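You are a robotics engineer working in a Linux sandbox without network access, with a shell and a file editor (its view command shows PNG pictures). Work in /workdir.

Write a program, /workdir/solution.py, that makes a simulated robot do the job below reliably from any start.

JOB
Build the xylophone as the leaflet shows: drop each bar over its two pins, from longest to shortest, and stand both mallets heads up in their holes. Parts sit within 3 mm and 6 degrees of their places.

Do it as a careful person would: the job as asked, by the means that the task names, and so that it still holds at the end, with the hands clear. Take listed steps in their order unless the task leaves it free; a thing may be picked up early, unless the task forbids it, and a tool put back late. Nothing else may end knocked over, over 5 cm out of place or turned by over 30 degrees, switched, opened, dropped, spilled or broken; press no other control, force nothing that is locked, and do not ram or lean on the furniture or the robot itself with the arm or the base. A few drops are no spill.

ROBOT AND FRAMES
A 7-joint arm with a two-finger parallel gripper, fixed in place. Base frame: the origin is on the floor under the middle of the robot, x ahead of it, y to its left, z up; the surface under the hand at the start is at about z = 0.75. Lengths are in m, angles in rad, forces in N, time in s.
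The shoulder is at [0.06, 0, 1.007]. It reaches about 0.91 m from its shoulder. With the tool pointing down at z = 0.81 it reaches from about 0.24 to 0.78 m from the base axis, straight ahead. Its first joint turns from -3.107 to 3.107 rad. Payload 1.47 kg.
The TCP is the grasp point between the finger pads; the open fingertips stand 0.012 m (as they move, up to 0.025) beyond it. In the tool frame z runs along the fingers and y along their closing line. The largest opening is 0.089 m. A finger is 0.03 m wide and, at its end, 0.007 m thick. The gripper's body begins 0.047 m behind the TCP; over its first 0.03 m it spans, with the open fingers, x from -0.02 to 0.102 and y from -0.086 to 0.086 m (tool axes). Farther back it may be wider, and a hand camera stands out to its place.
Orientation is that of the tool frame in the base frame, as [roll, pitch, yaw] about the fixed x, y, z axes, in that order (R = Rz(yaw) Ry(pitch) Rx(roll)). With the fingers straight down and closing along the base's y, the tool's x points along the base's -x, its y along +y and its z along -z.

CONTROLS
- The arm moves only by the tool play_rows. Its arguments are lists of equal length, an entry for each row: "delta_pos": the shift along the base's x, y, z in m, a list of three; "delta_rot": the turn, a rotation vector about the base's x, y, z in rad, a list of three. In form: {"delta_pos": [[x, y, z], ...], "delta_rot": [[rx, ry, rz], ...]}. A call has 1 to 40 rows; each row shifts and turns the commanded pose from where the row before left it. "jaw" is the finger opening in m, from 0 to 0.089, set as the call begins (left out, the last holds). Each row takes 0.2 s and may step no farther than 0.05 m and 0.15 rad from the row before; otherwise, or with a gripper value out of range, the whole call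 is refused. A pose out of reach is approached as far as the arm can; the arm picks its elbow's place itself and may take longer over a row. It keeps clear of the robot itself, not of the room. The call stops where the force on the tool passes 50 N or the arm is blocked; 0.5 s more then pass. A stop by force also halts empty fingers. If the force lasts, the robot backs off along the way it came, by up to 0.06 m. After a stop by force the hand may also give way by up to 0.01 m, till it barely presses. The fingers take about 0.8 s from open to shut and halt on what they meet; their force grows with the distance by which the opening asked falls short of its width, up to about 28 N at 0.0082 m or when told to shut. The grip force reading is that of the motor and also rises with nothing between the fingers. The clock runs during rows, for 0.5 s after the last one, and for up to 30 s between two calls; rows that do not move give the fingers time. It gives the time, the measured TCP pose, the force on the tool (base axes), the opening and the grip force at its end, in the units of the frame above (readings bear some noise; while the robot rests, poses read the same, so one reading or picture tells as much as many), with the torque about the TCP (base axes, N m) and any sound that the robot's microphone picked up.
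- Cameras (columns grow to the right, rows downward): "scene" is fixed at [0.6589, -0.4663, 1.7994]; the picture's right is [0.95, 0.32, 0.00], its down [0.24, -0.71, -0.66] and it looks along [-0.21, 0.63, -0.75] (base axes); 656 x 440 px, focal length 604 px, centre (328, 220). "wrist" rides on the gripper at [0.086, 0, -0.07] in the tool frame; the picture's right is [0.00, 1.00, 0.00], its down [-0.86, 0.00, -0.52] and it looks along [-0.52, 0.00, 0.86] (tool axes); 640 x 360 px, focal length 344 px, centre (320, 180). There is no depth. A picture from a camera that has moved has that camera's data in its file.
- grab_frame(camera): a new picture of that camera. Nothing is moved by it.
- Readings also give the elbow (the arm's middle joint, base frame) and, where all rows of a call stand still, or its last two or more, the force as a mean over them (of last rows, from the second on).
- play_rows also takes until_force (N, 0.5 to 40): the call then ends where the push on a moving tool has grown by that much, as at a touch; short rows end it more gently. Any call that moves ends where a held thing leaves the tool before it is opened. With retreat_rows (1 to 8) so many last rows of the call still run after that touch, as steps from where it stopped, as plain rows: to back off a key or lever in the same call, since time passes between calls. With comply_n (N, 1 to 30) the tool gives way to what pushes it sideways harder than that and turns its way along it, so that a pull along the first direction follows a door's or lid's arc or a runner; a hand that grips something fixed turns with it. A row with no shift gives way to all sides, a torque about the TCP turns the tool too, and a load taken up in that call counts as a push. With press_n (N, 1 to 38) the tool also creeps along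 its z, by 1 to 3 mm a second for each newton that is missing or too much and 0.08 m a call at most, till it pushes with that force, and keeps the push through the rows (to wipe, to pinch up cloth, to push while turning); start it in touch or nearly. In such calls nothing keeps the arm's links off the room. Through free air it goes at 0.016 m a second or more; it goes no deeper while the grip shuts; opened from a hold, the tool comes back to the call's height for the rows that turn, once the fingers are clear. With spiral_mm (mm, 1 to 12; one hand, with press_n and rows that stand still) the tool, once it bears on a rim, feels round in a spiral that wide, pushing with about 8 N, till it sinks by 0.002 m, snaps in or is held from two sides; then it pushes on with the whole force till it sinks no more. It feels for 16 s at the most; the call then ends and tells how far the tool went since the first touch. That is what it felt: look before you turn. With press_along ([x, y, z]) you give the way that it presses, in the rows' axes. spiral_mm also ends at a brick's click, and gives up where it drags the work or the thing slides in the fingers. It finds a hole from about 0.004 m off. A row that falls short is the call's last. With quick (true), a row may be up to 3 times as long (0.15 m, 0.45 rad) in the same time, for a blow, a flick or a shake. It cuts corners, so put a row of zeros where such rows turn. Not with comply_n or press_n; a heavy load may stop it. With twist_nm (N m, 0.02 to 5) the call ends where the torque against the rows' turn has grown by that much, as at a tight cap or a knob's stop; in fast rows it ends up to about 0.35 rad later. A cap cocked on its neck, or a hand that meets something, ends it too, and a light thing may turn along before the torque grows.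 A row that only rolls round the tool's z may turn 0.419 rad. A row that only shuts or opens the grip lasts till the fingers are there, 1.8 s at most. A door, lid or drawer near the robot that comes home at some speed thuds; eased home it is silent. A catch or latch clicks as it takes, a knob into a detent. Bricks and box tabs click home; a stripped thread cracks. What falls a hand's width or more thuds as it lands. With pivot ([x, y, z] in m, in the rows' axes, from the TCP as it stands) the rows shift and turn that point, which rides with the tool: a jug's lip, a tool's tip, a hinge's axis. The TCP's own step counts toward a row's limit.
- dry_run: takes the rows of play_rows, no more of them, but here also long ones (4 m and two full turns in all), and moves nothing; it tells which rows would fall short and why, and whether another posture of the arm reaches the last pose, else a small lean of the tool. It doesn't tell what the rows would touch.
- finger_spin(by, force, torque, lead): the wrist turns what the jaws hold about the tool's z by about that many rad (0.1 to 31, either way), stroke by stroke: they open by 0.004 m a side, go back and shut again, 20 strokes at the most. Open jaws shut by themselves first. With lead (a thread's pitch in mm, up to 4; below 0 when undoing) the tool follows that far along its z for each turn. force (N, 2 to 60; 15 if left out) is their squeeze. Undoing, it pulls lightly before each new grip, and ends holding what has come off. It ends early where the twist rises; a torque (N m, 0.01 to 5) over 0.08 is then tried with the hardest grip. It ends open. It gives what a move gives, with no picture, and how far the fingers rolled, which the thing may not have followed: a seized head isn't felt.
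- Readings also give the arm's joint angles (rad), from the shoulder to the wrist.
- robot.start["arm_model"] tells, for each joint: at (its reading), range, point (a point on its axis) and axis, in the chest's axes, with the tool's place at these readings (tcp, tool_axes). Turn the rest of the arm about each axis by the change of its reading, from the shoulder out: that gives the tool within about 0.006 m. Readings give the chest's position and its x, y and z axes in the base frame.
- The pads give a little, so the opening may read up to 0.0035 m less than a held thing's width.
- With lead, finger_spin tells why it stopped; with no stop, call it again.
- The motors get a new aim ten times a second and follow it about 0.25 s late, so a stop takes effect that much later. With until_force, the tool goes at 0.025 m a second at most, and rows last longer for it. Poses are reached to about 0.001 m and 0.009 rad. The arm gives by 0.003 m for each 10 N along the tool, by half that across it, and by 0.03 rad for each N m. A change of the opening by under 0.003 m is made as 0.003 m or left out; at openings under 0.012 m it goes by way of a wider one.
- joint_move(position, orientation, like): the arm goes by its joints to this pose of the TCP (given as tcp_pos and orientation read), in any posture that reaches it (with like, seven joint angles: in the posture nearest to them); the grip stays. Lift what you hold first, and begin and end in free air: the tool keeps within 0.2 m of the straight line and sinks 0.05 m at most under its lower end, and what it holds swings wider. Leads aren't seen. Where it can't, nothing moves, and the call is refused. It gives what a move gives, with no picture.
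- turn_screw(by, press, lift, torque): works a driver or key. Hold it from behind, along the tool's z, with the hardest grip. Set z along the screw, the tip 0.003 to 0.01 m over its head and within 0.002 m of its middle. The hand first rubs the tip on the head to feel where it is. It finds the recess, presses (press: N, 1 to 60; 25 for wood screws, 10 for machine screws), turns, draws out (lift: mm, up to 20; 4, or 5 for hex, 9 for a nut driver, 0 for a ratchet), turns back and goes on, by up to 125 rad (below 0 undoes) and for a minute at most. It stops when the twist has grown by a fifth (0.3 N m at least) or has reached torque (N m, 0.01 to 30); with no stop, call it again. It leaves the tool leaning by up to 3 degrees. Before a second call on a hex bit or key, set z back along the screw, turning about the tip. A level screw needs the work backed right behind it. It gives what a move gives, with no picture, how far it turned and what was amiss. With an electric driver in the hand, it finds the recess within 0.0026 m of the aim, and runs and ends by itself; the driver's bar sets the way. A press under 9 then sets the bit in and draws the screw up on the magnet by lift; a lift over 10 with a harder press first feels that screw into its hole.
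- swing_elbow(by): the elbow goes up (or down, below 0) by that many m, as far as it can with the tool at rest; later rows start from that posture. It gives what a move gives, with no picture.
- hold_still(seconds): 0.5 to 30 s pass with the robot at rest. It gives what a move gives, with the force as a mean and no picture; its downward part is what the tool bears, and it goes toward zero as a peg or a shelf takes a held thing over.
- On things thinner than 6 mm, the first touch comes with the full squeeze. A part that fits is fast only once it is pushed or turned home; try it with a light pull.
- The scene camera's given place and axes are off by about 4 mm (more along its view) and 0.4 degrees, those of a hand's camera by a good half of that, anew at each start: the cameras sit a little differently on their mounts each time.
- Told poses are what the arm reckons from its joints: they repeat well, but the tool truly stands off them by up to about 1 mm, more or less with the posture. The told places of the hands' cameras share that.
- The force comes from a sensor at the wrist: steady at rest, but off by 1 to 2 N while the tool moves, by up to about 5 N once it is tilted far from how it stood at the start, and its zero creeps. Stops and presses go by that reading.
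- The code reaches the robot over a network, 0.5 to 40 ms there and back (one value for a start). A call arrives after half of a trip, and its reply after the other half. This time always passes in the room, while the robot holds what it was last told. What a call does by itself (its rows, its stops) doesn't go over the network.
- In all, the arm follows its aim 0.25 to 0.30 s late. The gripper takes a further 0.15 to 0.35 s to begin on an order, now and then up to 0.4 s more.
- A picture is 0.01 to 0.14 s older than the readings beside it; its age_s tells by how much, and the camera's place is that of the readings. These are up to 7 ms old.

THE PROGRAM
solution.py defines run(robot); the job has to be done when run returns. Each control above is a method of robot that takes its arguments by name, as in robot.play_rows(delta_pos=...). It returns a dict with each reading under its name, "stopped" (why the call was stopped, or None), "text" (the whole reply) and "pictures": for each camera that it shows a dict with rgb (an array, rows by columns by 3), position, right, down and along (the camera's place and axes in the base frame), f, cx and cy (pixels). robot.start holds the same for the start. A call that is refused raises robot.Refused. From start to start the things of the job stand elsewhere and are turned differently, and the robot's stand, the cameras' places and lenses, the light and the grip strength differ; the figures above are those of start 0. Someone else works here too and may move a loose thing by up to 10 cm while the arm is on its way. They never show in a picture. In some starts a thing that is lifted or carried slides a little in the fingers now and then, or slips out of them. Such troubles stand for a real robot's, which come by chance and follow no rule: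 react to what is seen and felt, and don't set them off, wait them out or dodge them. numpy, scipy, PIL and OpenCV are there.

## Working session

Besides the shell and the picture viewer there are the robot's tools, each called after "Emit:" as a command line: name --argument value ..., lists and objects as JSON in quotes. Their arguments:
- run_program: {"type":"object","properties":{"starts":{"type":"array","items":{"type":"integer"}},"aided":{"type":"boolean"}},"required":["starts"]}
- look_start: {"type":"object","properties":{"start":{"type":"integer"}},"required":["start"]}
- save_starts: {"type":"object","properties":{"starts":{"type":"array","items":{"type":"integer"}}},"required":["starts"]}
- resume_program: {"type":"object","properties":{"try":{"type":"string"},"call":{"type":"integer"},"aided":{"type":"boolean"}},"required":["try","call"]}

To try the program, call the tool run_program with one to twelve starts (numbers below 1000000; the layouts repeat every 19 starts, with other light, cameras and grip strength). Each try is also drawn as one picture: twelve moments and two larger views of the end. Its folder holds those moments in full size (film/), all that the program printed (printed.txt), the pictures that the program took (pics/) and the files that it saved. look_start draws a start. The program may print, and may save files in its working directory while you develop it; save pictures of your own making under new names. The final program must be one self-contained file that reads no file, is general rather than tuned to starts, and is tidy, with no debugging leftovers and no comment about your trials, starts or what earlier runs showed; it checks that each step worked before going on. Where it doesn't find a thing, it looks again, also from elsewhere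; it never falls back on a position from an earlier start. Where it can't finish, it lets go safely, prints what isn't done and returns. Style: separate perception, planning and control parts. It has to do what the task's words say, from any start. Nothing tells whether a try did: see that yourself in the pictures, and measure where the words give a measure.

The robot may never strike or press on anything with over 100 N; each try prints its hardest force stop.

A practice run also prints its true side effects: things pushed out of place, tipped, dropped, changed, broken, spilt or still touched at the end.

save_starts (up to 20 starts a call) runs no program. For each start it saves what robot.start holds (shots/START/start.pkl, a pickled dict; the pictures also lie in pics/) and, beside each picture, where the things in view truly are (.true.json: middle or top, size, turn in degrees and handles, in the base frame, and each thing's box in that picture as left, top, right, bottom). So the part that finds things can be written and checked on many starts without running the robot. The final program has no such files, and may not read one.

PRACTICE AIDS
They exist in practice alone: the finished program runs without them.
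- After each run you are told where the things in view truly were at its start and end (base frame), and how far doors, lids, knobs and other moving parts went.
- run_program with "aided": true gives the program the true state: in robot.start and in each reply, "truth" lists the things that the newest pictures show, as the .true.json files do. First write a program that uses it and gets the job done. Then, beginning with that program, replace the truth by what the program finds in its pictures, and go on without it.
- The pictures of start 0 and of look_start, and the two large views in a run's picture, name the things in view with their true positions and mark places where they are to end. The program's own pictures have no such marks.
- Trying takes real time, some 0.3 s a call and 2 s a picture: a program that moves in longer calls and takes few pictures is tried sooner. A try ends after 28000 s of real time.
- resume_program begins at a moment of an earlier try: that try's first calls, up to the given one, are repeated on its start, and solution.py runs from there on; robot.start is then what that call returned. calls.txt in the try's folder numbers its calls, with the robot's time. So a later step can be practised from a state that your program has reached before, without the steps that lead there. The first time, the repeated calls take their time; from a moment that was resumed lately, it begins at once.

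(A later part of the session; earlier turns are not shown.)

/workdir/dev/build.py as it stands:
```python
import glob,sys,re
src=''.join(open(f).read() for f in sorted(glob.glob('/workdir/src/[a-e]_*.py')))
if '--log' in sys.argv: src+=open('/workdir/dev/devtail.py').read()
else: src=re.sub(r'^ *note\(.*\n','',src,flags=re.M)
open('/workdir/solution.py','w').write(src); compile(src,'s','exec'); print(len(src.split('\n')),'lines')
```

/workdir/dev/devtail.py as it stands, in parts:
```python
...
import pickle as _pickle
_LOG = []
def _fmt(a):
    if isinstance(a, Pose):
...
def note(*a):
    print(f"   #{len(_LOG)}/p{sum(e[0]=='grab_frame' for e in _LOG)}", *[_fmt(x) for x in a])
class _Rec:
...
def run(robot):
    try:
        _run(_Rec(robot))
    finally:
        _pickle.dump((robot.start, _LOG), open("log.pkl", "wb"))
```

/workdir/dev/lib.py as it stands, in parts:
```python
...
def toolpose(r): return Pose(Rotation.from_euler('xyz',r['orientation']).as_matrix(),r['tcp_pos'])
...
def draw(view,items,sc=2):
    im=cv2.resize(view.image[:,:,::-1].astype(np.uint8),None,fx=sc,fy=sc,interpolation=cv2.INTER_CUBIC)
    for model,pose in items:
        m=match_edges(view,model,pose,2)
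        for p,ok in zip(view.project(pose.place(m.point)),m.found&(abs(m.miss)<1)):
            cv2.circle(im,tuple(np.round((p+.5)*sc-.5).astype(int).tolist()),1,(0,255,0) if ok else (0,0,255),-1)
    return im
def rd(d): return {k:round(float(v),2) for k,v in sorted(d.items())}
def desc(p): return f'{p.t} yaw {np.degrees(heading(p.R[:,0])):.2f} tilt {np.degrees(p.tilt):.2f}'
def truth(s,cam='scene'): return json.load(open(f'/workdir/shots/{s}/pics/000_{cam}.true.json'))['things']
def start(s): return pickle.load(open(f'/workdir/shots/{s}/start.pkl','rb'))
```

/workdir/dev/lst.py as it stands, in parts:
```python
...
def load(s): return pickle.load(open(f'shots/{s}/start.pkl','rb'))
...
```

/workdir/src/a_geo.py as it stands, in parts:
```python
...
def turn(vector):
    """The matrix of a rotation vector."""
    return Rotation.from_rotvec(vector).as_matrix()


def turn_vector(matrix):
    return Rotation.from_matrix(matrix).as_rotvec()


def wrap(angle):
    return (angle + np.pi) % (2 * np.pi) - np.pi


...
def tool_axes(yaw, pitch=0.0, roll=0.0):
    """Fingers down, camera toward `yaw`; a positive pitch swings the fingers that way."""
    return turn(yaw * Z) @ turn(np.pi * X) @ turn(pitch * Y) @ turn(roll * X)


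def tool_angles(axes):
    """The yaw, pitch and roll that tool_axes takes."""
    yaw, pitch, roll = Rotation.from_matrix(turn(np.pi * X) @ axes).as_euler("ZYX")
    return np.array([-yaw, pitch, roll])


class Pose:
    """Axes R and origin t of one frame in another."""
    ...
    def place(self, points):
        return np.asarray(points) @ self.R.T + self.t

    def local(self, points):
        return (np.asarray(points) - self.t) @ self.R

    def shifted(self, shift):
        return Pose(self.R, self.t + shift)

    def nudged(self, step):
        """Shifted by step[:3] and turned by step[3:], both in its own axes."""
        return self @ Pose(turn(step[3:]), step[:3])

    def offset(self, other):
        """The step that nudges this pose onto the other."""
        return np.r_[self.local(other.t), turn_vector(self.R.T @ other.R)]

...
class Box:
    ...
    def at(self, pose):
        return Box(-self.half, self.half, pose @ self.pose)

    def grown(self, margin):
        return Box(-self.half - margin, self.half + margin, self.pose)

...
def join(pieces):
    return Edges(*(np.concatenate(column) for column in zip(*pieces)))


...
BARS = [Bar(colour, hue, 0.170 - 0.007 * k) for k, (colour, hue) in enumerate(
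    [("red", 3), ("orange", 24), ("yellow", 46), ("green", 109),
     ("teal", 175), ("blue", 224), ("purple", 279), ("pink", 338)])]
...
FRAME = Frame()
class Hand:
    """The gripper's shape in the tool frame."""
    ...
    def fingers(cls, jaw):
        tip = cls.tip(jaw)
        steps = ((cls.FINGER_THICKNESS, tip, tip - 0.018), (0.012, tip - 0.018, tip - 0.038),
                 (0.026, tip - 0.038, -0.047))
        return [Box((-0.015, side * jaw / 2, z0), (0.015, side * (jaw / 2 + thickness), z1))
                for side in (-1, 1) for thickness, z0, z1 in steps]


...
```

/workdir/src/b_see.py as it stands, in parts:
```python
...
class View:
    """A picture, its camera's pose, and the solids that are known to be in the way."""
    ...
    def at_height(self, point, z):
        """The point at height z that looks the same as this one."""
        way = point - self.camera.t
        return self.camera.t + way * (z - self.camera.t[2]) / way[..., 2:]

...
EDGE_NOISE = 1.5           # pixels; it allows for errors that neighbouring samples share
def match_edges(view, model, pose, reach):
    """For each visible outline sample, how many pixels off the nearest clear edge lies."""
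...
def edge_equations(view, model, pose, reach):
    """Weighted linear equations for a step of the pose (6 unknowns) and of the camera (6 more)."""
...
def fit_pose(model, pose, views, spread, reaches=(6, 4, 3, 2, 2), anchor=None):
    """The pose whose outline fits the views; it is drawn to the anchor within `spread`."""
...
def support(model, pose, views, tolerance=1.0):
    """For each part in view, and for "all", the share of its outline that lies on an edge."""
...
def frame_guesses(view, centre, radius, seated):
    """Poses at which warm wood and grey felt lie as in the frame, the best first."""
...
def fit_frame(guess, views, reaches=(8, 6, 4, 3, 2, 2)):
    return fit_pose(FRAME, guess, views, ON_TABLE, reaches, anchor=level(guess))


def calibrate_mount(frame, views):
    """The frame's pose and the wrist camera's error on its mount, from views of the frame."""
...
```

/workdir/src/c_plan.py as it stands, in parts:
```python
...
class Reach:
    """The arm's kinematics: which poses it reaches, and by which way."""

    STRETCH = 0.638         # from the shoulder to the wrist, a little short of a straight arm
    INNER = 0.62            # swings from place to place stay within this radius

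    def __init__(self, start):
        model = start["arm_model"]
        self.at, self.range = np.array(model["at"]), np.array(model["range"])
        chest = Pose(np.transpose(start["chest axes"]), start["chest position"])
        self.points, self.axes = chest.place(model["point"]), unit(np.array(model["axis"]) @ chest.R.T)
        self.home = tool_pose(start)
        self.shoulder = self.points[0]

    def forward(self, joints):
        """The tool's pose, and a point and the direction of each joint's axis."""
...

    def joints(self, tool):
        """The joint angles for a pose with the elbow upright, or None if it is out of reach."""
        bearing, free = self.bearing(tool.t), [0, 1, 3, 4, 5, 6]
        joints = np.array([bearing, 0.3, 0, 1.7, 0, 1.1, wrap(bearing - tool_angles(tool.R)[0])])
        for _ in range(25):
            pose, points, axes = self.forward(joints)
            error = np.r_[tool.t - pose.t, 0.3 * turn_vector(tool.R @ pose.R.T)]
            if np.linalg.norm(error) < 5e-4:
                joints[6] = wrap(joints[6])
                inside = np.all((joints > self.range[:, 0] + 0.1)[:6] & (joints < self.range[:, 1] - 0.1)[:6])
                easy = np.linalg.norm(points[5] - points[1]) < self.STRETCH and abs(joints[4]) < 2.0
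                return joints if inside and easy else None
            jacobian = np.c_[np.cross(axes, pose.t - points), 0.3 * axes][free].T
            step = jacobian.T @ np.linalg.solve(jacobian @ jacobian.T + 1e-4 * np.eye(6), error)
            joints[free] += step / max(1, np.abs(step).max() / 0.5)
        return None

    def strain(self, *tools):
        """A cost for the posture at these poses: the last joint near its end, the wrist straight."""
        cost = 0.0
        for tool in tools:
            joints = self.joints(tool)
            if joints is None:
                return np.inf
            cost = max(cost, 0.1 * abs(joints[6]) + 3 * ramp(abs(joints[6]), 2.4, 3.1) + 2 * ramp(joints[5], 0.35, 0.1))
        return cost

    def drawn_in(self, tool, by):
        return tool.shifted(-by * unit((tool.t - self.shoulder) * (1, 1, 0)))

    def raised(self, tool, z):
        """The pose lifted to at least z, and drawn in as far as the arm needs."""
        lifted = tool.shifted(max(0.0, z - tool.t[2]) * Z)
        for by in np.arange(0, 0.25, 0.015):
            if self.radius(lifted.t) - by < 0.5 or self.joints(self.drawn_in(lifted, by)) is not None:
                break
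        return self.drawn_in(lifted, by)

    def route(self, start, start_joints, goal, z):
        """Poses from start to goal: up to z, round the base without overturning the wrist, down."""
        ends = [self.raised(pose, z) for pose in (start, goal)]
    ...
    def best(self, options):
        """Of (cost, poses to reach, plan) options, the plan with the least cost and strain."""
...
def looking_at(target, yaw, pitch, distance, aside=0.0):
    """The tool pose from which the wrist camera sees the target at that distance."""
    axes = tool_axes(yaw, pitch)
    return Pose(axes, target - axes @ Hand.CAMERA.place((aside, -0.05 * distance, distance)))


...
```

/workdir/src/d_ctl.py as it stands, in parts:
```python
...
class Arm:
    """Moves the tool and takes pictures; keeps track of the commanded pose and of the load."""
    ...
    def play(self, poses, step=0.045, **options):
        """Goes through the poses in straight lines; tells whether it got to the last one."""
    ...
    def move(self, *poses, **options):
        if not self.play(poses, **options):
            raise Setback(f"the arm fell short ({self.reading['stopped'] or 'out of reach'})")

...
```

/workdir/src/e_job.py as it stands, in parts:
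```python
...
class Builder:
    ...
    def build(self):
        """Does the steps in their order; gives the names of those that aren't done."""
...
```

```bash
cd /workdir; python3 - <<'E'
import re
s=open('src/c_plan.py').read()
old=s[s.index('    def joints(self, tool):'):s.index('    def strain(self')]
new='''    def joints(self, tool):
        """The joint angles for a pose, or None. The elbow is upright unless the mast is in the way."""
        for aside in (0.0, 0.09, 0.125, 0.15):
            joints = self.solve(tool, aside)
            if joints is None or self.mast_room(joints) > self.MAST_ROOM:
                return joints
        return None

    def solve(self, tool, aside):
        """The joint angles with the elbow that far to the right of upright, or None."""
        bearing = self.bearing(tool.t)
        right = turn(bearing * Z) @ -Y
        joints = np.array([bearing - 5 * aside, 0.3 + 4 * aside, 6 * aside, 1.7, 0, 1.1,
                           wrap(bearing - tool_angles(tool.R)[0])])
        for _ in range(30):
            pose, points, axes = self.forward(joints)
            if aside:
                elbow_row = np.cross(axes, points[3] - points) @ right * (np.arange(7) < 3)
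                elbow_error = aside - (points[3] - self.shoulder) @ right
            else:
                elbow_row, elbow_error = 0.3 * (np.arange(7) == 2), -0.3 * joints[2]
            error = np.r_[tool.t - pose.t, 0.3 * turn_vector(tool.R @ pose.R.T), elbow_error]
            if np.linalg.norm(error) < 5e-4:
                joints[6] = wrap(joints[6])
                inside = np.all((joints > self.range[:, 0] + 0.1)[:6] & (joints < self.range[:, 1] - 0.1)[:6])
                easy = np.linalg.norm(points[5] - points[1]) < self.STRETCH and abs(joints[4]) < 2.0
                return joints if inside and easy else None
            jacobian = np.vstack([np.c_[np.cross(axes, pose.t - points), 0.3 * axes].T, elbow_row])
            step = jacobian.T @ np.linalg.solve(jacobian @ jacobian.T + 1e-4 * np.eye(7), error)
            joints += step / max(1, np.abs(step).max() / 0.5)
        return None

    def mast_room(self, joints):
        """How far the middle lines of the links and the hand's camera stay from the mast's axis."""
        pose, points, _ = self.forward(np.asarray(joints))
        corners = [points[1], points[3], points[5], points[6], pose.t, pose.place(Hand.CAMERA.t)]
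        line = np.vstack([np.linspace(a, b, 12) for a, b in zip(corners, corners[1:])])
        return np.linalg.norm(line[:, :2] - self.MAST, axis=1).min()

'''
s=s.replace(old,new).replace('''within this radius
''','''within this radius
    MAST, MAST_ROOM = (-0.1025, 0.17), 0.11      # the post on the robot's own stand
''')
open('src/c_plan.py','w').write(s)
E
cat > /tmp/a.py <<'E'
exec(open('/workdir/dev/lib.py').read())
R=Reach(start(3))
def show(n,t):
    for a in (0,.09,.125,.15,.18):
        j=R.solve(t,a)
        print(n,a,None if j is None else (np.round(j,2),round(R.mast_room(j),3),R.forward(j)[1][3]))
show('yellow',Pose(tool_axes(np.radians(88)),(-.358,.447,.79)))
show('yellow up',Pose(tool_axes(np.radians(88)),(-.358,.447,.885)))
show('red',Pose(tool_axes(np.radians(88)),(-.252,.447,.79)))
show('mallet',Pose(tool_axes(np.radians(178),.8),(-.273,.33,.787)))
show('mallet up',Pose(tool_axes(np.radians(178),.8),(-.273,.33,1.05)))
for tg in ((-.358,.455,.774),(-.286,.33,.774)):
  for p in (.35,.65,.95):
    tg=np.array(tg); t=looking_at(tg,R.bearing(tg),p,.24); print(t.t); j=R.joints(t); print(tg,p,j)
E
python3 /tmp/a.py
```

```text
yellow 0 (array([ 2.32,  0.68,  0.  ,  1.6 , -0.  ,  0.86,  0.79]), 0.01, array([-0.094 ,  0.1649,  1.2012]))
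yellow 0.09 (array([ 1.81,  0.81,  0.66,  1.57, -0.57,  0.96,  1.12]), 0.089, array([-0.0284,  0.2264,  1.179 ]))
yellow 0.125 (array([ 1.66,  0.93,  0.91,  1.55, -0.81,  1.07,  1.24]), 0.116, array([-0.003 ,  0.2504,  1.1553]))
yellow 0.15 (array([ 1.57,  1.06,  1.09,  1.53, -0.99,  1.18,  1.32]), 0.132, array([0.0149, 0.2678, 1.129 ]))
yellow 0.18 (array([ 1.48,  1.31,  1.38,  1.51, -1.3 ,  1.41,  1.4 ]), 0.148, array([0.0357, 0.2895, 1.0721]))
yellow up 0 (array([ 2.32,  0.55, -0.  ,  1.52, -0.  ,  1.07,  0.79]), 0.007, array([-0.0754,  0.1449,  1.2291]))
yellow up 0.09 (array([ 1.73,  0.71,  0.81,  1.5 , -0.54,  1.17,  1.1 ]), 0.085, array([-0.0128,  0.2096,  1.2055]))
yellow up 0.125 (array([ 1.59,  0.86,  1.08,  1.48, -0.77,  1.27,  1.21]), 0.116, array([0.0095, 0.237 , 1.1801]))
yellow up 0.15 (array([ 1.52,  1.01,  1.28,  1.46, -0.97,  1.39,  1.3 ]), 0.137, array([0.0237, 0.2585, 1.1502]))
yellow up 0.18 None
red 0 (array([ 2.18,  0.49,  0.  ,  1.93, -0.  ,  0.73,  0.65]), 0.036, array([-0.045 ,  0.1506,  1.2414]))
red 0.09 (array([ 1.56,  0.61,  0.69,  1.9 , -0.52,  0.81,  0.99]), 0.113, array([0.0289, 0.2018, 1.2237]))
red 0.125 (array([ 1.4 ,  0.72,  0.89,  1.89, -0.72,  0.89,  1.11]), 0.14, array([0.0578, 0.2216, 1.2058]))
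red 0.15 (array([ 1.3 ,  0.82,  1.03,  1.87, -0.85,  0.97,  1.19]), 0.157, array([0.0784, 0.2357, 1.188 ]))
red 0.18 (array([ 1.21,  0.96,  1.18,  1.85, -1.02,  1.1 ,  1.27]), 0.177, array([0.1029, 0.2531, 1.1579]))
mallet 0 (array([ 2.19,  0.26, -0.  ,  2.44,  1.73,  0.61, -2.5 ]), 0.034, array([-0.0126,  0.1017,  1.2772]))
mallet 0.09 (array([ 1.42,  0.36,  0.8 ,  2.43,  1.65,  0.38, -2.54]), 0.067, array([0.0438, 0.1428, 1.2678]))
mallet 0.125 (array([ 1.22,  0.47,  1.02,  2.42,  1.6 ,  0.26, -2.55]), 0.08, array([0.0727, 0.1635, 1.2555]))
mallet 0.15 (array([ 1.12,  0.56,  1.13,  2.42,  1.55,  0.17, -2.55]), 0.088, array([0.0934, 0.1781, 1.2432]))
mallet 0.18 (array([ 1.03,  0.68,  1.24,  2.43,  1.46,  0.05, -2.53]), 0.094, array([0.1186, 0.1954, 1.2239]))
mallet up 0 (array([ 2.13, -0.34,  0.  ,  2.37,  0.92,  0.84, -1.52]), 0.047, array([ 0.086 , -0.0411,  1.3007]))
mallet up 0.09 (array([-0.16,  0.5 ,  2.4 ,  2.42,  0.48,  0.61, -1.21]), 0.076, array([0.1694, 0.0183, 1.2832]))
mallet up 0.125 (array([ 0.01,  0.59,  2.26,  2.43,  0.26,  0.57, -1.06]), 0.087, array([0.1954, 0.0418, 1.2688]))
mallet up 0.15 (array([ 0.11,  0.67,  2.18,  2.44,  0.09,  0.55, -0.93]), 0.096, array([0.2129, 0.0597, 1.2553]))
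mallet up 0.18 (array([ 0.21,  0.77,  2.09,  2.44, -0.14,  0.55, -0.76]), 0.108, array([0.2325, 0.0824, 1.2352]))
[-0.3429  0.4386  0.9166]
[-0.358  0.455  0.774] 0.35 [ 1.2149  0.67    1.2754  1.9292 -0.9445  0.8093  0.6042]
[-0.3151  0.4083  0.9036]
[-0.358  0.455  0.774] 0.65 None
[-0.2911  0.3822  0.8791]
[-0.358  0.455  0.774] 0.95 None
[-0.2698  0.3146  0.9166]
[-0.286  0.33   0.774] 0.35 None
[-0.2401  0.2862  0.9036]
[-0.286  0.33   0.774] 0.65 None
[-0.2144  0.2617  0.8791]
[-0.286  0.33   0.774] 0.95 None
```

```bash
cd /workdir; python3 - <<'E'
s=open('dev/devtail.py').read()
s=s.replace('''    print(f"   #{len(_LOG)}/p{sum(e[0]=='grab_frame' for e in _LOG)}", *[_fmt(x) for x in a])''','''    _NOTES.append(" ".join([f"   #{len(_LOG)}/p{sum(e[0]=='grab_frame' for e in _LOG)}"] + [_fmt(x) for x in a]))
_print = print
def print(*a):
    _NOTES.append(" ".join(map(str, a)))
    if not str(a[0]).endswith(": done"): _print(*a)''').replace('_LOG = []','_LOG = []\n_NOTES = []')
s=s.replace('''        _pickle.dump(''','''        open("notes.txt", "w").write("\\n".join(_NOTES) + "\\n")
        _pickle.dump(''')
open('dev/devtail.py','w').write(s)
s=open('dev/build.py').read()
s=s.replace("if '--log' in sys.argv:","if '--exp' in sys.argv: src+=open(sys.argv[-1]).read()\nif '--log' in sys.argv or '--exp' in sys.argv:")
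open('dev/build.py','w').write(s)
E
cat > dev/x1.py <<'E'

def run(robot):
    arm=Arm(robot); R=arm.reach
    def st(n):
        j=arm.reading["joint angles"]; print(n,np.round(arm.pose.t,3),np.round(j,2),arm.reading["elbow"],round(R.mast_room(j),3),arm.reading["time_s"])
    def go(n,*p):
        ok=arm.play(p); st(n+(' ok' if ok else ' FAIL'))
    def dry(n,poses):
        b=arm.aim;P=[];Q=[]
        for p in poses:
            P.append((p.t-b.t).tolist());Q.append(turn_vector(p.R@b.R.T).tolist());b=p
        print('DRY',n,robot.dry_run(delta_pos=P,delta_rot=Q)["text"][:500])
    def swing(a):
        j=R.solve(arm.aim,a)
        arm.reading=robot.joint_move(position=list(arm.reading["tcp_pos"]),orientation=list(arm.reading["orientation"]),like=j.tolist()); arm.aim=arm.pose
        st(f'swing {np.round(j,2)}')
    stage=Pose(tool_axes(1.57),(0.05,.52,.95))
    arm.move(*R.route(arm.aim,arm.reading["joint angles"],stage,1.05)); st('stage')
    Yl=Pose(tool_axes(np.radians(88)),(-.358,.447,.885)); M=Pose(tool_axes(np.radians(178),.8,-.3),(-.273,.33,.86))
    dry('yellow',[Yl]); dry('yellow2',[Pose(Yl.R,(-.1,.58,.885)),Pose(Yl.R,(-.3,.55,.885)),Yl])
    swing(0.15)
    dry('yellow',[Yl])
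    go('yellow',Yl); go('down',Yl.shifted(-.05*Z)); go('up',Yl); go('high',Yl.shifted(.15*Z)); go('low',Yl)
    for roll in (-.3,.3):
        M=Pose(tool_axes(np.radians(178),.8,roll),(-.273,.33,.86)); print(roll,R.joints(M)); dry('mallet',[M])
    go('red',Pose(Yl.R,(-.25,.447,.885)))
    go('stage',stage); go('right',Pose(tool_axes(1),(.35,.42,.9)));go('stage',stage); dry('yellow',[Yl])
    swing(0.0)
    go('yellow direct',Pose(Yl.R,(-.1,.58,.885)),Pose(Yl.R,(-.3,.55,.885)),Yl)
    print(robot.swing_elbow(by=-0.08)["text"])
E
python3 dev/build.py --exp dev/x1.py
```

```text
1641 lines
```

Emit:
run_program --starts '[3]' --aided true

```text
start 3: the program ran to its end; ended at 30 s after 20 calls; force stops 0; side effects: none; picture: runs/009_start3/film.png
truly, at the start (base frame, m): xylophone frame middle [0.055, 0.46, 0.782], turned 88.0 degrees; red bar middle [-0.252, 0.451, 0.771], turned -2.0 degrees; orange bar middle [0.336, 0.437, 0.771], turned 15.0 degrees; yellow bar middle [-0.358, 0.455, 0.771], turned -2.0 degrees; green bar middle [0.438, 0.464, 0.771], turned 15.0 degrees; teal bar middle [-0.199, 0.449, 0.771], turned -2.0 degrees; blue bar middle [0.284, 0.423, 0.771], turned 15.0 degrees; purple bar middle [-0.305, 0.453, 0.771], turned -2.0 degrees; pink bar middle [0.387, 0.45, 0.771], turned 15.0 degrees; mallet middle [-0.286, 0.33, 0.774], turned 88.0 degrees; mallet middle [0.39, 0.324, 0.774], turned 105.0 degrees; bar board middle [0.369, 0.416, 0.762], turned 15.0 degrees; red plug middle [0.541, 0.561, 0.757], turned 180.0 degrees
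truly, at the end (base frame, m): xylophone frame middle [0.055, 0.46, 0.782], turned 88.0 degrees; red bar middle [-0.252, 0.451, 0.771], turned -2.0 degrees; yellow bar middle [-0.358, 0.455, 0.771], turned -2.0 degrees; green bar middle [0.438, 0.464, 0.771], turned 15.0 degrees; teal bar middle [-0.199, 0.449, 0.771], turned -2.0 degrees; purple bar middle [-0.305, 0.453, 0.771], turned -2.0 degrees; pink bar middle [0.387, 0.45, 0.771], turned 15.0 degrees; mallet middle [-0.286, 0.33, 0.774], turned 88.0 degrees; bar board middle [-0.28, 0.424, 0.762], turned -2.0 degrees; orange t-shirt middle [-0.269, 0.685, 0.784], its own corners (two of the hem, then the upper outer ends) [[-0.273, 0.764, 0.751], [-0.261, 0.694, 0.751], [-0.363, 0.631, 0.751], [-0.207, 0.738, 0.751]], the middle of its top edge [-0.28, 0.604, 0.76], 17% lying open
stage [0.05 0.52 0.95] [ 1.36  0.19  0.25  1.87 -0.05  1.09  0.06] [0.069, 0.1051, 1.2849] 0.169 3.8
DRY yellow every row is in reach
DRY yellow2 every row is in reach
swing [ 0.43  0.67  1.45  1.83 -0.69  1.29  0.5 ] [0.05 0.52 0.95] [ 0.44  0.62  1.41  1.83 -0.65  1.26  0.47] [0.1991, 0.1221, 1.2399] 0.235 6.0
DRY yellow every row is in reach
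yellow ok [-0.358  0.448  0.885] [ 1.6   0.85  1.06  1.47 -0.76  1.27  1.21] [0.0081, 0.236, 1.1811] 0.115 8.6
down ok [-0.358  0.447  0.835] [ 1.61  0.91  1.    1.52 -0.8   1.17  1.24] [0.006, 0.2461, 1.1659] 0.121 9.5
up ok [-0.358  0.447  0.885] [ 1.6   0.84  1.04  1.48 -0.74  1.25  1.2 ] [0.0069, 0.2341, 1.1841] 0.112 10.4
high ok [-0.357  0.448  1.035] [ 1.69  0.75  1.13  1.13 -0.66  1.61  1.12] [-0.0133, 0.2091, 1.205] 0.085 11.8
low ok [-0.358  0.447  0.885] [ 1.6   0.85  1.07  1.48 -0.76  1.27  1.21] [0.008, 0.2361, 1.1811] 0.114 13.2
-0.3 None
DRY mallet every row is in reach
0.3 [ 0.93656189  0.40182958  1.17247718  2.34930545  0.79529045  0.68022188
 -1.81986205]
DRY mallet every row is in reach
red ok [-0.251  0.447  0.885] [ 1.21  0.69  1.19  1.81 -0.71  1.14  1.11] [0.0858, 0.2059, 1.2202] 0.143 15.2
stage ok [0.05 0.52 0.95] [ 0.44  0.62  1.41  1.83 -0.65  1.26  0.47] [0.1979, 0.1229, 1.24] 0.235 17.5
right ok [0.35 0.42 0.9 ] [-0.18  0.63  1.34  1.94 -0.68  1.14  0.44] [0.249, 0.0181, 1.2361] 0.235 19.8
stage ok [0.05  0.521 0.95 ] [ 0.45  0.62  1.4   1.82 -0.65  1.27  0.48] [0.197, 0.124, 1.2409] 0.235 21.9
DRY yellow every row is in reach
swing [ 1.59  0.18  0.    1.87 -0.    1.09  0.02] [0.05 0.52 0.95] [ 1.54  0.19  0.05  1.86 -0.01  1.1   0.04] [0.0599, 0.1059, 1.285] 0.162 25.0
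yellow direct ok [-0.359  0.447  0.886] [ 1.78  0.68  0.74  1.5  -0.49  1.15  1.07] [-0.0191, 0.2032, 1.2101] 0.078 28.1
time_s: 29.5
tcp_pos: [-0.3588, 0.4471, 0.8856]
orientation: [3.14, -0.002, 1.538]
contact_force: [-0.5, -0.3, -0.2]
torque: [0.04, -0.06, -0.01]
grip_width: 0.0889
grasp_force: 0.0
joint angles: [1.501, 1.089, 1.374, 1.443, -1.066, 1.459, 1.33]
elbow: [0.0268, 0.2671, 1.1339]
chest position: [0.0, 0.0001, 1.007]
chest axes: [[1.0, -0.0001, 0.0], [0.0001, 1.0, 0.0], [0.0, 0.0, 1.0]]
```

```bash
cd /workdir; cat $(ls -d runs/* | tail -1)/printed.txt | head -16 | cut -c1-420
```

```text
stage [0.05 0.52 0.95] [ 1.36  0.19  0.25  1.87 -0.05  1.09  0.06] [0.069, 0.1051, 1.2849] 0.169 3.8
DRY yellow every row is in reach
DRY yellow2 every row is in reach
swing [ 0.43  0.67  1.45  1.83 -0.69  1.29  0.5 ] [0.05 0.52 0.95] [ 0.44  0.62  1.41  1.83 -0.65  1.26  0.47] [0.1991, 0.1221, 1.2399] 0.235 6.0
DRY yellow every row is in reach
yellow ok [-0.358  0.448  0.885] [ 1.6   0.85  1.06  1.47 -0.76  1.27  1.21] [0.0081, 0.236, 1.1811] 0.115 8.6
down ok [-0.358  0.447  0.835] [ 1.61  0.91  1.    1.52 -0.8   1.17  1.24] [0.006, 0.2461, 1.1659] 0.121 9.5
up ok [-0.358  0.447  0.885] [ 1.6   0.84  1.04  1.48 -0.74  1.25  1.2 ] [0.0069, 0.2341, 1.1841] 0.112 10.4
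high ok [-0.357  0.448  1.035] [ 1.69  0.75  1.13  1.13 -0.66  1.61  1.12] [-0.0133, 0.2091, 1.205] 0.085 11.8
low ok [-0.358  0.447  0.885] [ 1.6   0.85  1.07  1.48 -0.76  1.27  1.21] [0.008, 0.2361, 1.1811] 0.114 13.2
-0.3 None
DRY mallet every row is in reach
0.3 [ 0.93656189  0.40182958  1.17247718  2.34930545  0.79529045  0.68022188
 -1.81986205]
DRY mallet every row is in reach
red ok [-0.251  0.447  0.885] [ 1.21  0.69  1.19  1.81 -0.71  1.14  1.11] [0.0858, 0.2059, 1.2202] 0.143 15.2
```

```bash
cd /workdir; cat >> dev/lib.py <<'E'
def note(*a): pass
class Run:
    def __init__(s,prefix):
        s.dir=glob.glob(f'/workdir/runs/{prefix}')[0]; s.start,s.log=pickle.load(open(s.dir+'/log.pkl','rb'))
        s.files=[f for f in sorted(glob.glob(s.dir+'/pics/*.png'),key=lambda f:int(os.path.basename(f).split('_')[0])) if not os.path.basename(f).startswith('000')]
        s.pics=[]; last=s.start
        for n,kw,r in s.log:
            if n=='grab_frame': s.pics.append((kw['camera'],r['pictures'][kw['camera']],last))
            elif isinstance(r,dict) and 'tcp_pos' in r: last=r
        assert len(s.files)==len(s.pics),(len(s.files),len(s.pics))
    def view(s,p,mount=Pose()):
        cam,pic,r=s.pics[p-1]; pic=dict(pic,rgb=cv2.imread(s.files[p-1])[:,:,::-1])
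        if cam=='scene': return View(pic)
        v=View(pic,[b.grown(0.002).at(toolpose(r)) for b in Hand.fingers(r['grip_width'])],mount); v.tool=toolpose(r); return v
    def calibrated(s,first=3):
        fr=None
        v=s.view(first-1); g=frame_guesses(v,v.at_height(v.camera.t+v.camera.R[:,2],.77),.4,[]); fits=[fit_frame(x,[v]) for x in g]
        fr=max(fits,key=lambda f:support(FRAME,f,[v])['all'])
        views=[s.view(k) for k in range(first,first+4)]
        s.frame,s.mount=calibrate_mount(fr,views); return views
E
cat > /tmp/a.py <<'E'
exec(open('/workdir/dev/lib.py').read())
for n in ('007_start0','008_start1','008_start2','008_start3','008_start4','008_start5','008_start6','008_start8','008_start10'):
    r=Run(n); vs=r.calibrated(); o=Pose().offset(r.mount)
    print(n,desc(r.frame),'mount',np.round(o[:3]*1e3,2),np.round(np.degrees(o[3:]),2),'f',round(vs[0].focal,1),[round(support(FRAME,r.frame,[v])['all'],2) for v in vs])
    if n in('008_start10','008_start1'): cv2.imwrite(f'/tmp/c{n[9:]}.png',draw(vs[2],[(FRAME,r.frame)]))
E
python3 /tmp/a.py; grep -n -B1 -A3 "blue bar: done" runs/008_start2/printed.txt | cut -c1-160; grep -A12 "mallet 1: done" runs/008_start8/printed.txt | cut -c1-160
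```

```text
007_start0 [0.3112 0.376  0.7494] yaw -72.20 tilt 0.13 mount [-0.36  0.72 -0.37] [0.06 0.05 0.09] f 344.2 [0.91, 0.92, 0.9, 0.89]
008_start1 [0.3729 0.3704 0.7506] yaw -56.38 tilt 0.07 mount [-0.09 -0.91  5.09] [-0.44 -0.31  0.11] f 344.2 [0.87, 0.88, 0.72, 0.62]
008_start2 [0.3802 0.3209 0.7485] yaw -68.26 tilt 0.05 mount [ 1.94 -0.2   2.75] [0.15 0.16 0.07] f 344.2 [0.92, 0.87, 0.78, 0.91]
008_start3 [0.0545 0.4598 0.75  ] yaw 87.50 tilt 0.12 mount [-1.48 -0.38  6.1 ] [ 0.01  0.09 -0.1 ] f 344.2 [0.93, 0.92, 0.86, 0.97]
008_start4 [ 0.464  -0.0083  0.7483] yaw 141.07 tilt 0.07 mount [-1.68  0.29  1.3 ] [ 0.21 -0.15  0.21] f 344.2 [0.9, 0.84, 0.79, 0.85]
008_start5 [0.3878 0.4576 0.7519] yaw 94.53 tilt 0.24 mount [-2.03 -0.34 -2.11] [ 0.08 -0.04  0.22] f 344.2 [0.97, 0.83, 0.92, 0.86]
008_start6 [0.4005 0.3443 0.7491] yaw -42.13 tilt 0.07 mount [-0.63 -0.46 -3.72] [-0.03  0.09 -0.05] f 344.2 [0.89, 0.92, 0.89, 0.86]
008_start8 [0.449  0.3809 0.7495] yaw -57.22 tilt 0.09 mount [ 0.14 -1.08 -0.85] [ 0.   -0.1   0.01] f 344.2 [0.89, 0.91, 0.89, 0.94]
008_start10 [0.3655 0.4194 0.7508] yaw 7.62 tilt 0.25 mount [ 1.25 -0.96  3.48] [ 0.27  0.06 -0.15] f 344.2 [0.89, 0.68, 0.62, 0.81]
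152-   #329/p122 track mm[-0.2, 0.5, 0.3] deg[-0.0, -0.0, -0.0] all=0.91 block=0.94 felt=0.88 pin=0.84 socket=1.00
153:blue bar: done
154-   #363/p139 ROBOT out of reach, approached as far as the arm can: row 3 (row 3: the arm would meet the robot's body; short by 0.026 m and 0.0 rad) [3.06, -
155-purple bar: the arm fell short (out of reach)
156-   #400/p157 ROBOT out of reach, approached as far as the arm can: row 3 (row 3: the arm would meet the robot's body; short by 0.032 m and 0.0 rad) [2.96, -
mallet 1: done
   #255/p92 measure mallet []
   #260/p95 measure mallet [[0.639, 0.1029, 0.7739]]
   #262/p96 measure mallet []
   #266/p98 measure mallet [[0.6393, 0.1031, 0.7737]]
   #268/p99 measure mallet []
   #285/p108 measure mallet [[0.6392, 0.1032, 0.7738]]
   #287/p109 measure mallet []
   #297/p114 measure mallet []
mallet 2: it isn't to be seen
   #315/p122 measure mallet [[0.6396, 0.103, 0.774]]
   #317/p123 measure mallet []
   #321/p125 measure mallet [[0.6392, 0.1026, 0.774]]
```

View /tmp/c10.png

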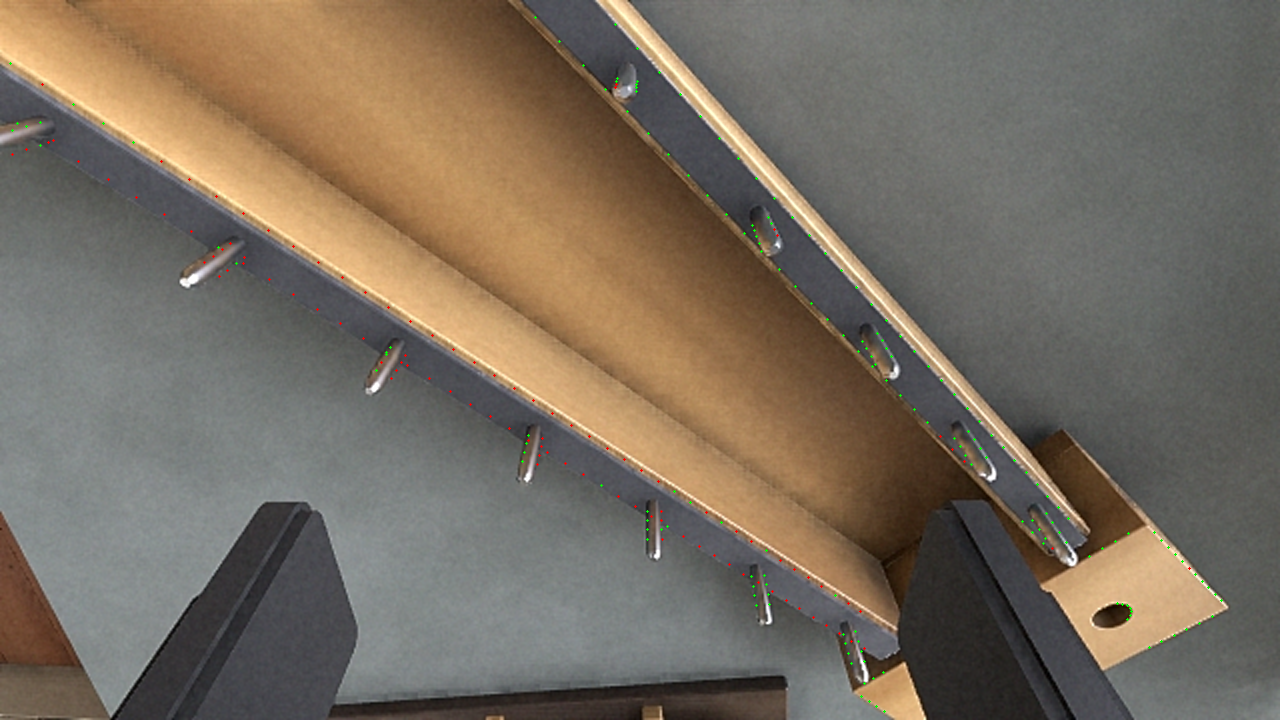

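```bash
cd /workdir; cat > /tmp/a.py <<'E'
exec(open('/workdir/dev/lib.py').read())
for s in list(range(19))+[19,20,29]:
    T={t['name']:t for cam in('scene','wrist') for t in truth(s,cam)}
    print(s,T['xylophone frame']['size'],[max(T[b.name]['size']) if b.name in T else None for b in BARS],T['red bar']['size'],T['mallet']['size'],start(s)['pictures']['wrist']['f'])
E
python3 /tmp/a.py
```

```text
0 [0.394, 0.136, 0.065] [0.17, 0.163, 0.156, 0.149, 0.142, 0.135, 0.128, 0.121] [0.028, 0.17, 0.012] [0.024, 0.024, 0.17] 344.2
1 [0.394, 0.136, 0.065] [0.17, 0.163, 0.156, 0.149, 0.142, 0.135, 0.128, 0.121] [0.028, 0.17, 0.012] [0.024, 0.024, 0.17] 344.2
2 [0.394, 0.136, 0.065] [0.17, 0.163, 0.156, 0.149, 0.142, 0.135, 0.128, 0.121] [0.028, 0.17, 0.012] [0.024, 0.024, 0.17] 344.2
3 [0.394, 0.136, 0.065] [0.17, 0.163, 0.156, 0.149, 0.142, 0.135, 0.128, 0.121] [0.028, 0.17, 0.012] [0.024, 0.024, 0.17] 344.2
4 [0.394, 0.136, 0.065] [0.17, 0.163, 0.156, 0.149, 0.142, 0.135, 0.128, 0.121] [0.028, 0.17, 0.012] [0.024, 0.024, 0.17] 344.2
5 [0.394, 0.136, 0.065] [0.17, 0.163, 0.156, 0.149, 0.142, 0.135, 0.128, 0.121] [0.028, 0.17, 0.012] [0.024, 0.024, 0.17] 344.2
6 [0.394, 0.136, 0.065] [0.17, 0.163, 0.156, 0.149, 0.142, 0.135, 0.128, 0.121] [0.028, 0.17, 0.012] [0.024, 0.024, 0.17] 344.2
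7 [0.394, 0.136, 0.065] [0.17, 0.163, 0.156, 0.149, 0.142, 0.135, 0.128, 0.121] [0.028, 0.17, 0.012] [0.024, 0.024, 0.17] 344.2
8 [0.394, 0.136, 0.065] [0.17, 0.163, 0.156, 0.149, 0.142, 0.135, 0.128, 0.121] [0.028, 0.17, 0.012] [0.024, 0.024, 0.17] 344.2
9 [0.394, 0.136, 0.065] [0.17, 0.163, 0.156, 0.149, 0.142, 0.135, 0.128, 0.121] [0.028, 0.17, 0.012] [0.024, 0.024, 0.17] 344.2
10 [0.394, 0.136, 0.065] [0.17, 0.163, 0.156, 0.149, 0.142, 0.135, 0.128, 0.121] [0.028, 0.17, 0.012] [0.024, 0.024, 0.17] 344.2
11 [0.394, 0.136, 0.065] [0.17, 0.163, 0.156, 0.149, 0.142, 0.135, 0.128, 0.121] [0.028, 0.17, 0.012] [0.024, 0.024, 0.17] 344.2
12 [0.394, 0.136, 0.065] [0.17, 0.163, 0.156, 0.149, 0.142, 0.135, 0.128, 0.121] [0.028, 0.17, 0.012] [0.024, 0.024, 0.17] 344.2
13 [0.394, 0.136, 0.065] [0.17, 0.163, 0.156, 0.149, 0.142, 0.135, 0.128, 0.121] [0.028, 0.17, 0.012] [0.024, 0.024, 0.17] 344.2
14 [0.394, 0.136, 0.065] [0.17, 0.163, 0.156, 0.149, 0.142, 0.135, 0.128, 0.121] [0.028, 0.17, 0.012] [0.024, 0.024, 0.17] 344.2
15 [0.394, 0.136, 0.065] [0.17, 0.163, 0.156, 0.149, 0.142, 0.135, 0.128, 0.121] [0.028, 0.17, 0.012] [0.024, 0.024, 0.17] 344.2
16 [0.394, 0.136, 0.065] [0.17, 0.163, 0.156, 0.149, 0.142, 0.135, 0.128, 0.121] [0.028, 0.17, 0.012] [0.024, 0.024, 0.17] 344.2
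17 [0.394, 0.136, 0.065] [0.17, 0.163, 0.156, 0.149, 0.142, 0.135, 0.128, 0.121] [0.028, 0.17, 0.012] [0.024, 0.024, 0.17] 344.2
18 [0.394, 0.136, 0.065] [0.17, 0.163, 0.156, 0.149, 0.142, 0.135, 0.128, 0.121] [0.028, 0.17, 0.012] [0.024, 0.024, 0.17] 344.2
19 [0.394, 0.136, 0.065] [0.17, 0.163, 0.156, 0.149, 0.142, 0.135, 0.128, 0.121] [0.028, 0.17, 0.012] [0.024, 0.024, 0.17] 344.2
20 [0.394, 0.136, 0.065] [0.17, 0.163, 0.156, 0.149, 0.142, 0.135, 0.128, 0.121] [0.028, 0.17, 0.012] [0.024, 0.024, 0.17] 344.2
29 [0.394, 0.136, 0.065] [0.17, 0.163, 0.156, 0.149, 0.142, 0.135, 0.128, 0.121] [0.028, 0.17, 0.012] [0.024, 0.024, 0.17] 344.2
```

```bash
cd /workdir; cat > /tmp/a.py <<'E'
exec(open('/workdir/dev/lib.py').read())
import copy
class V2(View):
    k=np.zeros(5)
    def project(s,p):
        q=s.camera.local(p); n=q[...,:2]/np.maximum(q[...,2:],1e-3); r2=np.minimum((n**2).sum(-1,keepdims=True),2)
        return s.centre+s.k[1:3]+s.focal*(1+s.k[0])*n*(1+s.k[3]*r2+s.k[4]*r2*r2)
def free(r,vs,use):
    k=np.zeros(5); P=[r.frame]*len(vs)
    for reach in (6,4,4,3,3,2,2,2):
        A=[];b=[]
        for i,v in enumerate(vs):
            v.__class__=V2; v.k=k
            rows=edge_equations(v,FRAME,P[i],reach); m=match_edges(v,FRAME,P[i],reach)
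            w=m.found/np.sqrt(1+(m.miss/(0.3*reach))**2)/EDGE_NOISE
            q=v.camera.local(P[i].place(m.point)); n=q[:,:2]/q[:,2:]; r2=(n**2).sum(1); d=v.focal*(n*m.normal).sum(1)
            J=np.zeros((len(rows),6*len(vs)+5)); J[:,6*i:6*i+6]=rows[:,:6]; J[:,-5:]=np.c_[d,m.normal,d*r2,d*r2*r2]*w[:,None]*use
            A.append(J); b.append(rows[:,12])
        x=np.linalg.lstsq(np.vstack(A),np.concatenate(b),rcond=None)[0]
        P=[p.nudged(x[6*i:6*i+6]) for i,p in enumerate(P)]; k=k+x[-5:]
    for v in vs: v.k=k
    return k,[round(support(FRAME,p,[v],.7)['all'],2) for p,v in zip(P,vs)]
for n in ('007_start0','008_start1','008_start2','008_start3','008_start4','008_start5','008_start6','008_start8','008_start10'):
    r=Run(n); vs=r.calibrated()
    print(n,[r.pics[k][1].get('age_s') for k in range(2,6)])
    for use in ([0,0,0,0,0],[1,0,0,1,0],[1,1,1,1,1]): print('   ',*free(r,vs,np.array(use)))
E
python3 /tmp/a.py
```

```text
007_start0 [0.025, 0.036, 0.049, 0.049]
    [0. 0. 0. 0. 0.] [0.88, 0.88, 0.86, 0.76]
    [-0.0049  0.      0.     -0.0037  0.    ] [0.87, 0.88, 0.85, 0.77]
    [ 0.0393 -0.6833 10.6921  0.0005 -0.004 ] [0.87, 0.85, 0.85, 0.77]
008_start1 [0.124, 0.097, 0.108, 0.112]
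    [0. 0. 0. 0. 0.] [0.84, 0.9, 0.78, 0.75]
    [ 0.0132  0.      0.     -0.004   0.    ] [0.86, 0.9, 0.81, 0.76]
    [ 0.1589 -2.5842 40.7035 -0.0398  0.0685] [0.75, 0.88, 0.79, 0.67]
008_start2 [0.039, 0.045, 0.046, 0.029]
    [0. 0. 0. 0. 0.] [0.89, 0.84, 0.79, 0.85]
    [ 0.0074  0.      0.     -0.0034  0.    ] [0.9, 0.83, 0.78, 0.85]
    [ 0.0494 -0.763  11.0827 -0.01    0.0123] [0.88, 0.83, 0.78, 0.85]
008_start3 [0.03, 0.022, 0.033, 0.029]
    [0. 0. 0. 0. 0.] [0.88, 0.86, 0.82, 0.95]
    [ 0.0066  0.      0.     -0.0019  0.    ] [0.89, 0.87, 0.81, 0.95]
    [-0.0384 -1.5464 -8.8343  0.0042 -0.0057] [0.9, 0.87, 0.87, 0.96]
008_start4 [0.08, 0.077, 0.096, 0.097]
    [0. 0. 0. 0. 0.] [0.91, 0.8, 0.76, 0.87]
    [-0.0066  0.      0.     -0.0003  0.    ] [0.91, 0.8, 0.78, 0.87]
    [-0.0474  0.062  -9.8296 -0.008   0.0058] [0.89, 0.79, 0.77, 0.87]
008_start5 [0.126, 0.107, 0.096, 0.095]
    [0. 0. 0. 0. 0.] [0.95, 0.82, 0.85, 0.88]
    [-0.0073  0.      0.     -0.      0.    ] [0.95, 0.82, 0.85, 0.87]
    [ 0.0195 -1.9902  4.2729  0.0049 -0.0079] [0.95, 0.85, 0.84, 0.87]
008_start6 [0.098, 0.117, 0.107, 0.112]
    [0. 0. 0. 0. 0.] [0.82, 0.89, 0.74, 0.85]
    [ 0.0183  0.      0.     -0.0018  0.    ] [0.84, 0.91, 0.8, 0.85]
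    [ 0.0807 -4.346  15.5858 -0.0061  0.0139] [0.84, 0.9, 0.79, 0.84]
008_start8 [0.048, 0.036, 0.03, 0.029]
    [0. 0. 0. 0. 0.] [0.85, 0.86, 0.79, 0.88]
    [ 0.0107  0.      0.     -0.0007  0.    ] [0.85, 0.89, 0.81, 0.88]
    [ 0.1918 -0.7778 51.3056 -0.0472  0.0985] [0.25, 0.6, 0.69, 0.58]
008_start10 [0.028, 0.035, 0.031, 0.021]
    [0. 0. 0. 0. 0.] [0.89, 0.68, 0.6, 0.76]
    [0.0253 0.     0.     0.0028 0.    ] [0.89, 0.72, 0.6, 0.74]
    [ 0.0232  6.227  -4.7064 -0.0041 -0.0006] [0.9, 0.73, 0.61, 0.76]
```

```bash
cd /workdir; cat > /tmp/a.py <<'E'
exec(open('/workdir/dev/lib.py').read())
r=Run('008_start10'); vs=r.calibrated()
rng=np.random.default_rng(0)
ims=[]
for k in (1,2):
    v=vs[k]; best=None
    for i in range(40):
        g=r.frame.nudged(np.r_[rng.normal(0,.001,3),rng.normal(0,.006,3)])
        p=fit_pose(FRAME,g,[v],(.01,.01,.01,.05,.05,.05),(4,3,2,2,2)); s=support(FRAME,p,[v],.7)
        if best is None or s['all']>best[1]['all']: best=(p,s)
    o=r.frame.offset(best[0]); print(k,np.round(o[:3]*1e3,2),np.round(np.degrees(o[3:]),2),rd(best[1]),rd(support(FRAME,r.frame,[v],.7)))
    ims.append(draw(v,[(FRAME,best[0])],3))
cv2.imwrite('/tmp/c.png',np.vstack([ims[0][150:650,0:1300],ims[1][0:560,0:1300]]))
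E
python3 /tmp/a.py
```

```text
1 [-0.55 -0.81  0.6 ] [-0.47  0.27  0.05] {'all': 0.7, 'block': 0.95, 'felt': 0.62, 'pin': 0.72, 'plate': 0.63, 'socket': 1.0} {'all': 0.42, 'block': 0.97, 'felt': 0.26, 'pin': 0.5, 'plate': 0.1, 'socket': 1.0}
2 [-1.03  0.11  1.74] [-0.21  0.34 -0.07] {'all': 0.81, 'block': 0.85, 'felt': 0.79, 'pin': 0.81, 'socket': 1.0} {'all': 0.52, 'block': 0.82, 'felt': 0.44, 'pin': 0.52, 'socket': 1.0}
```

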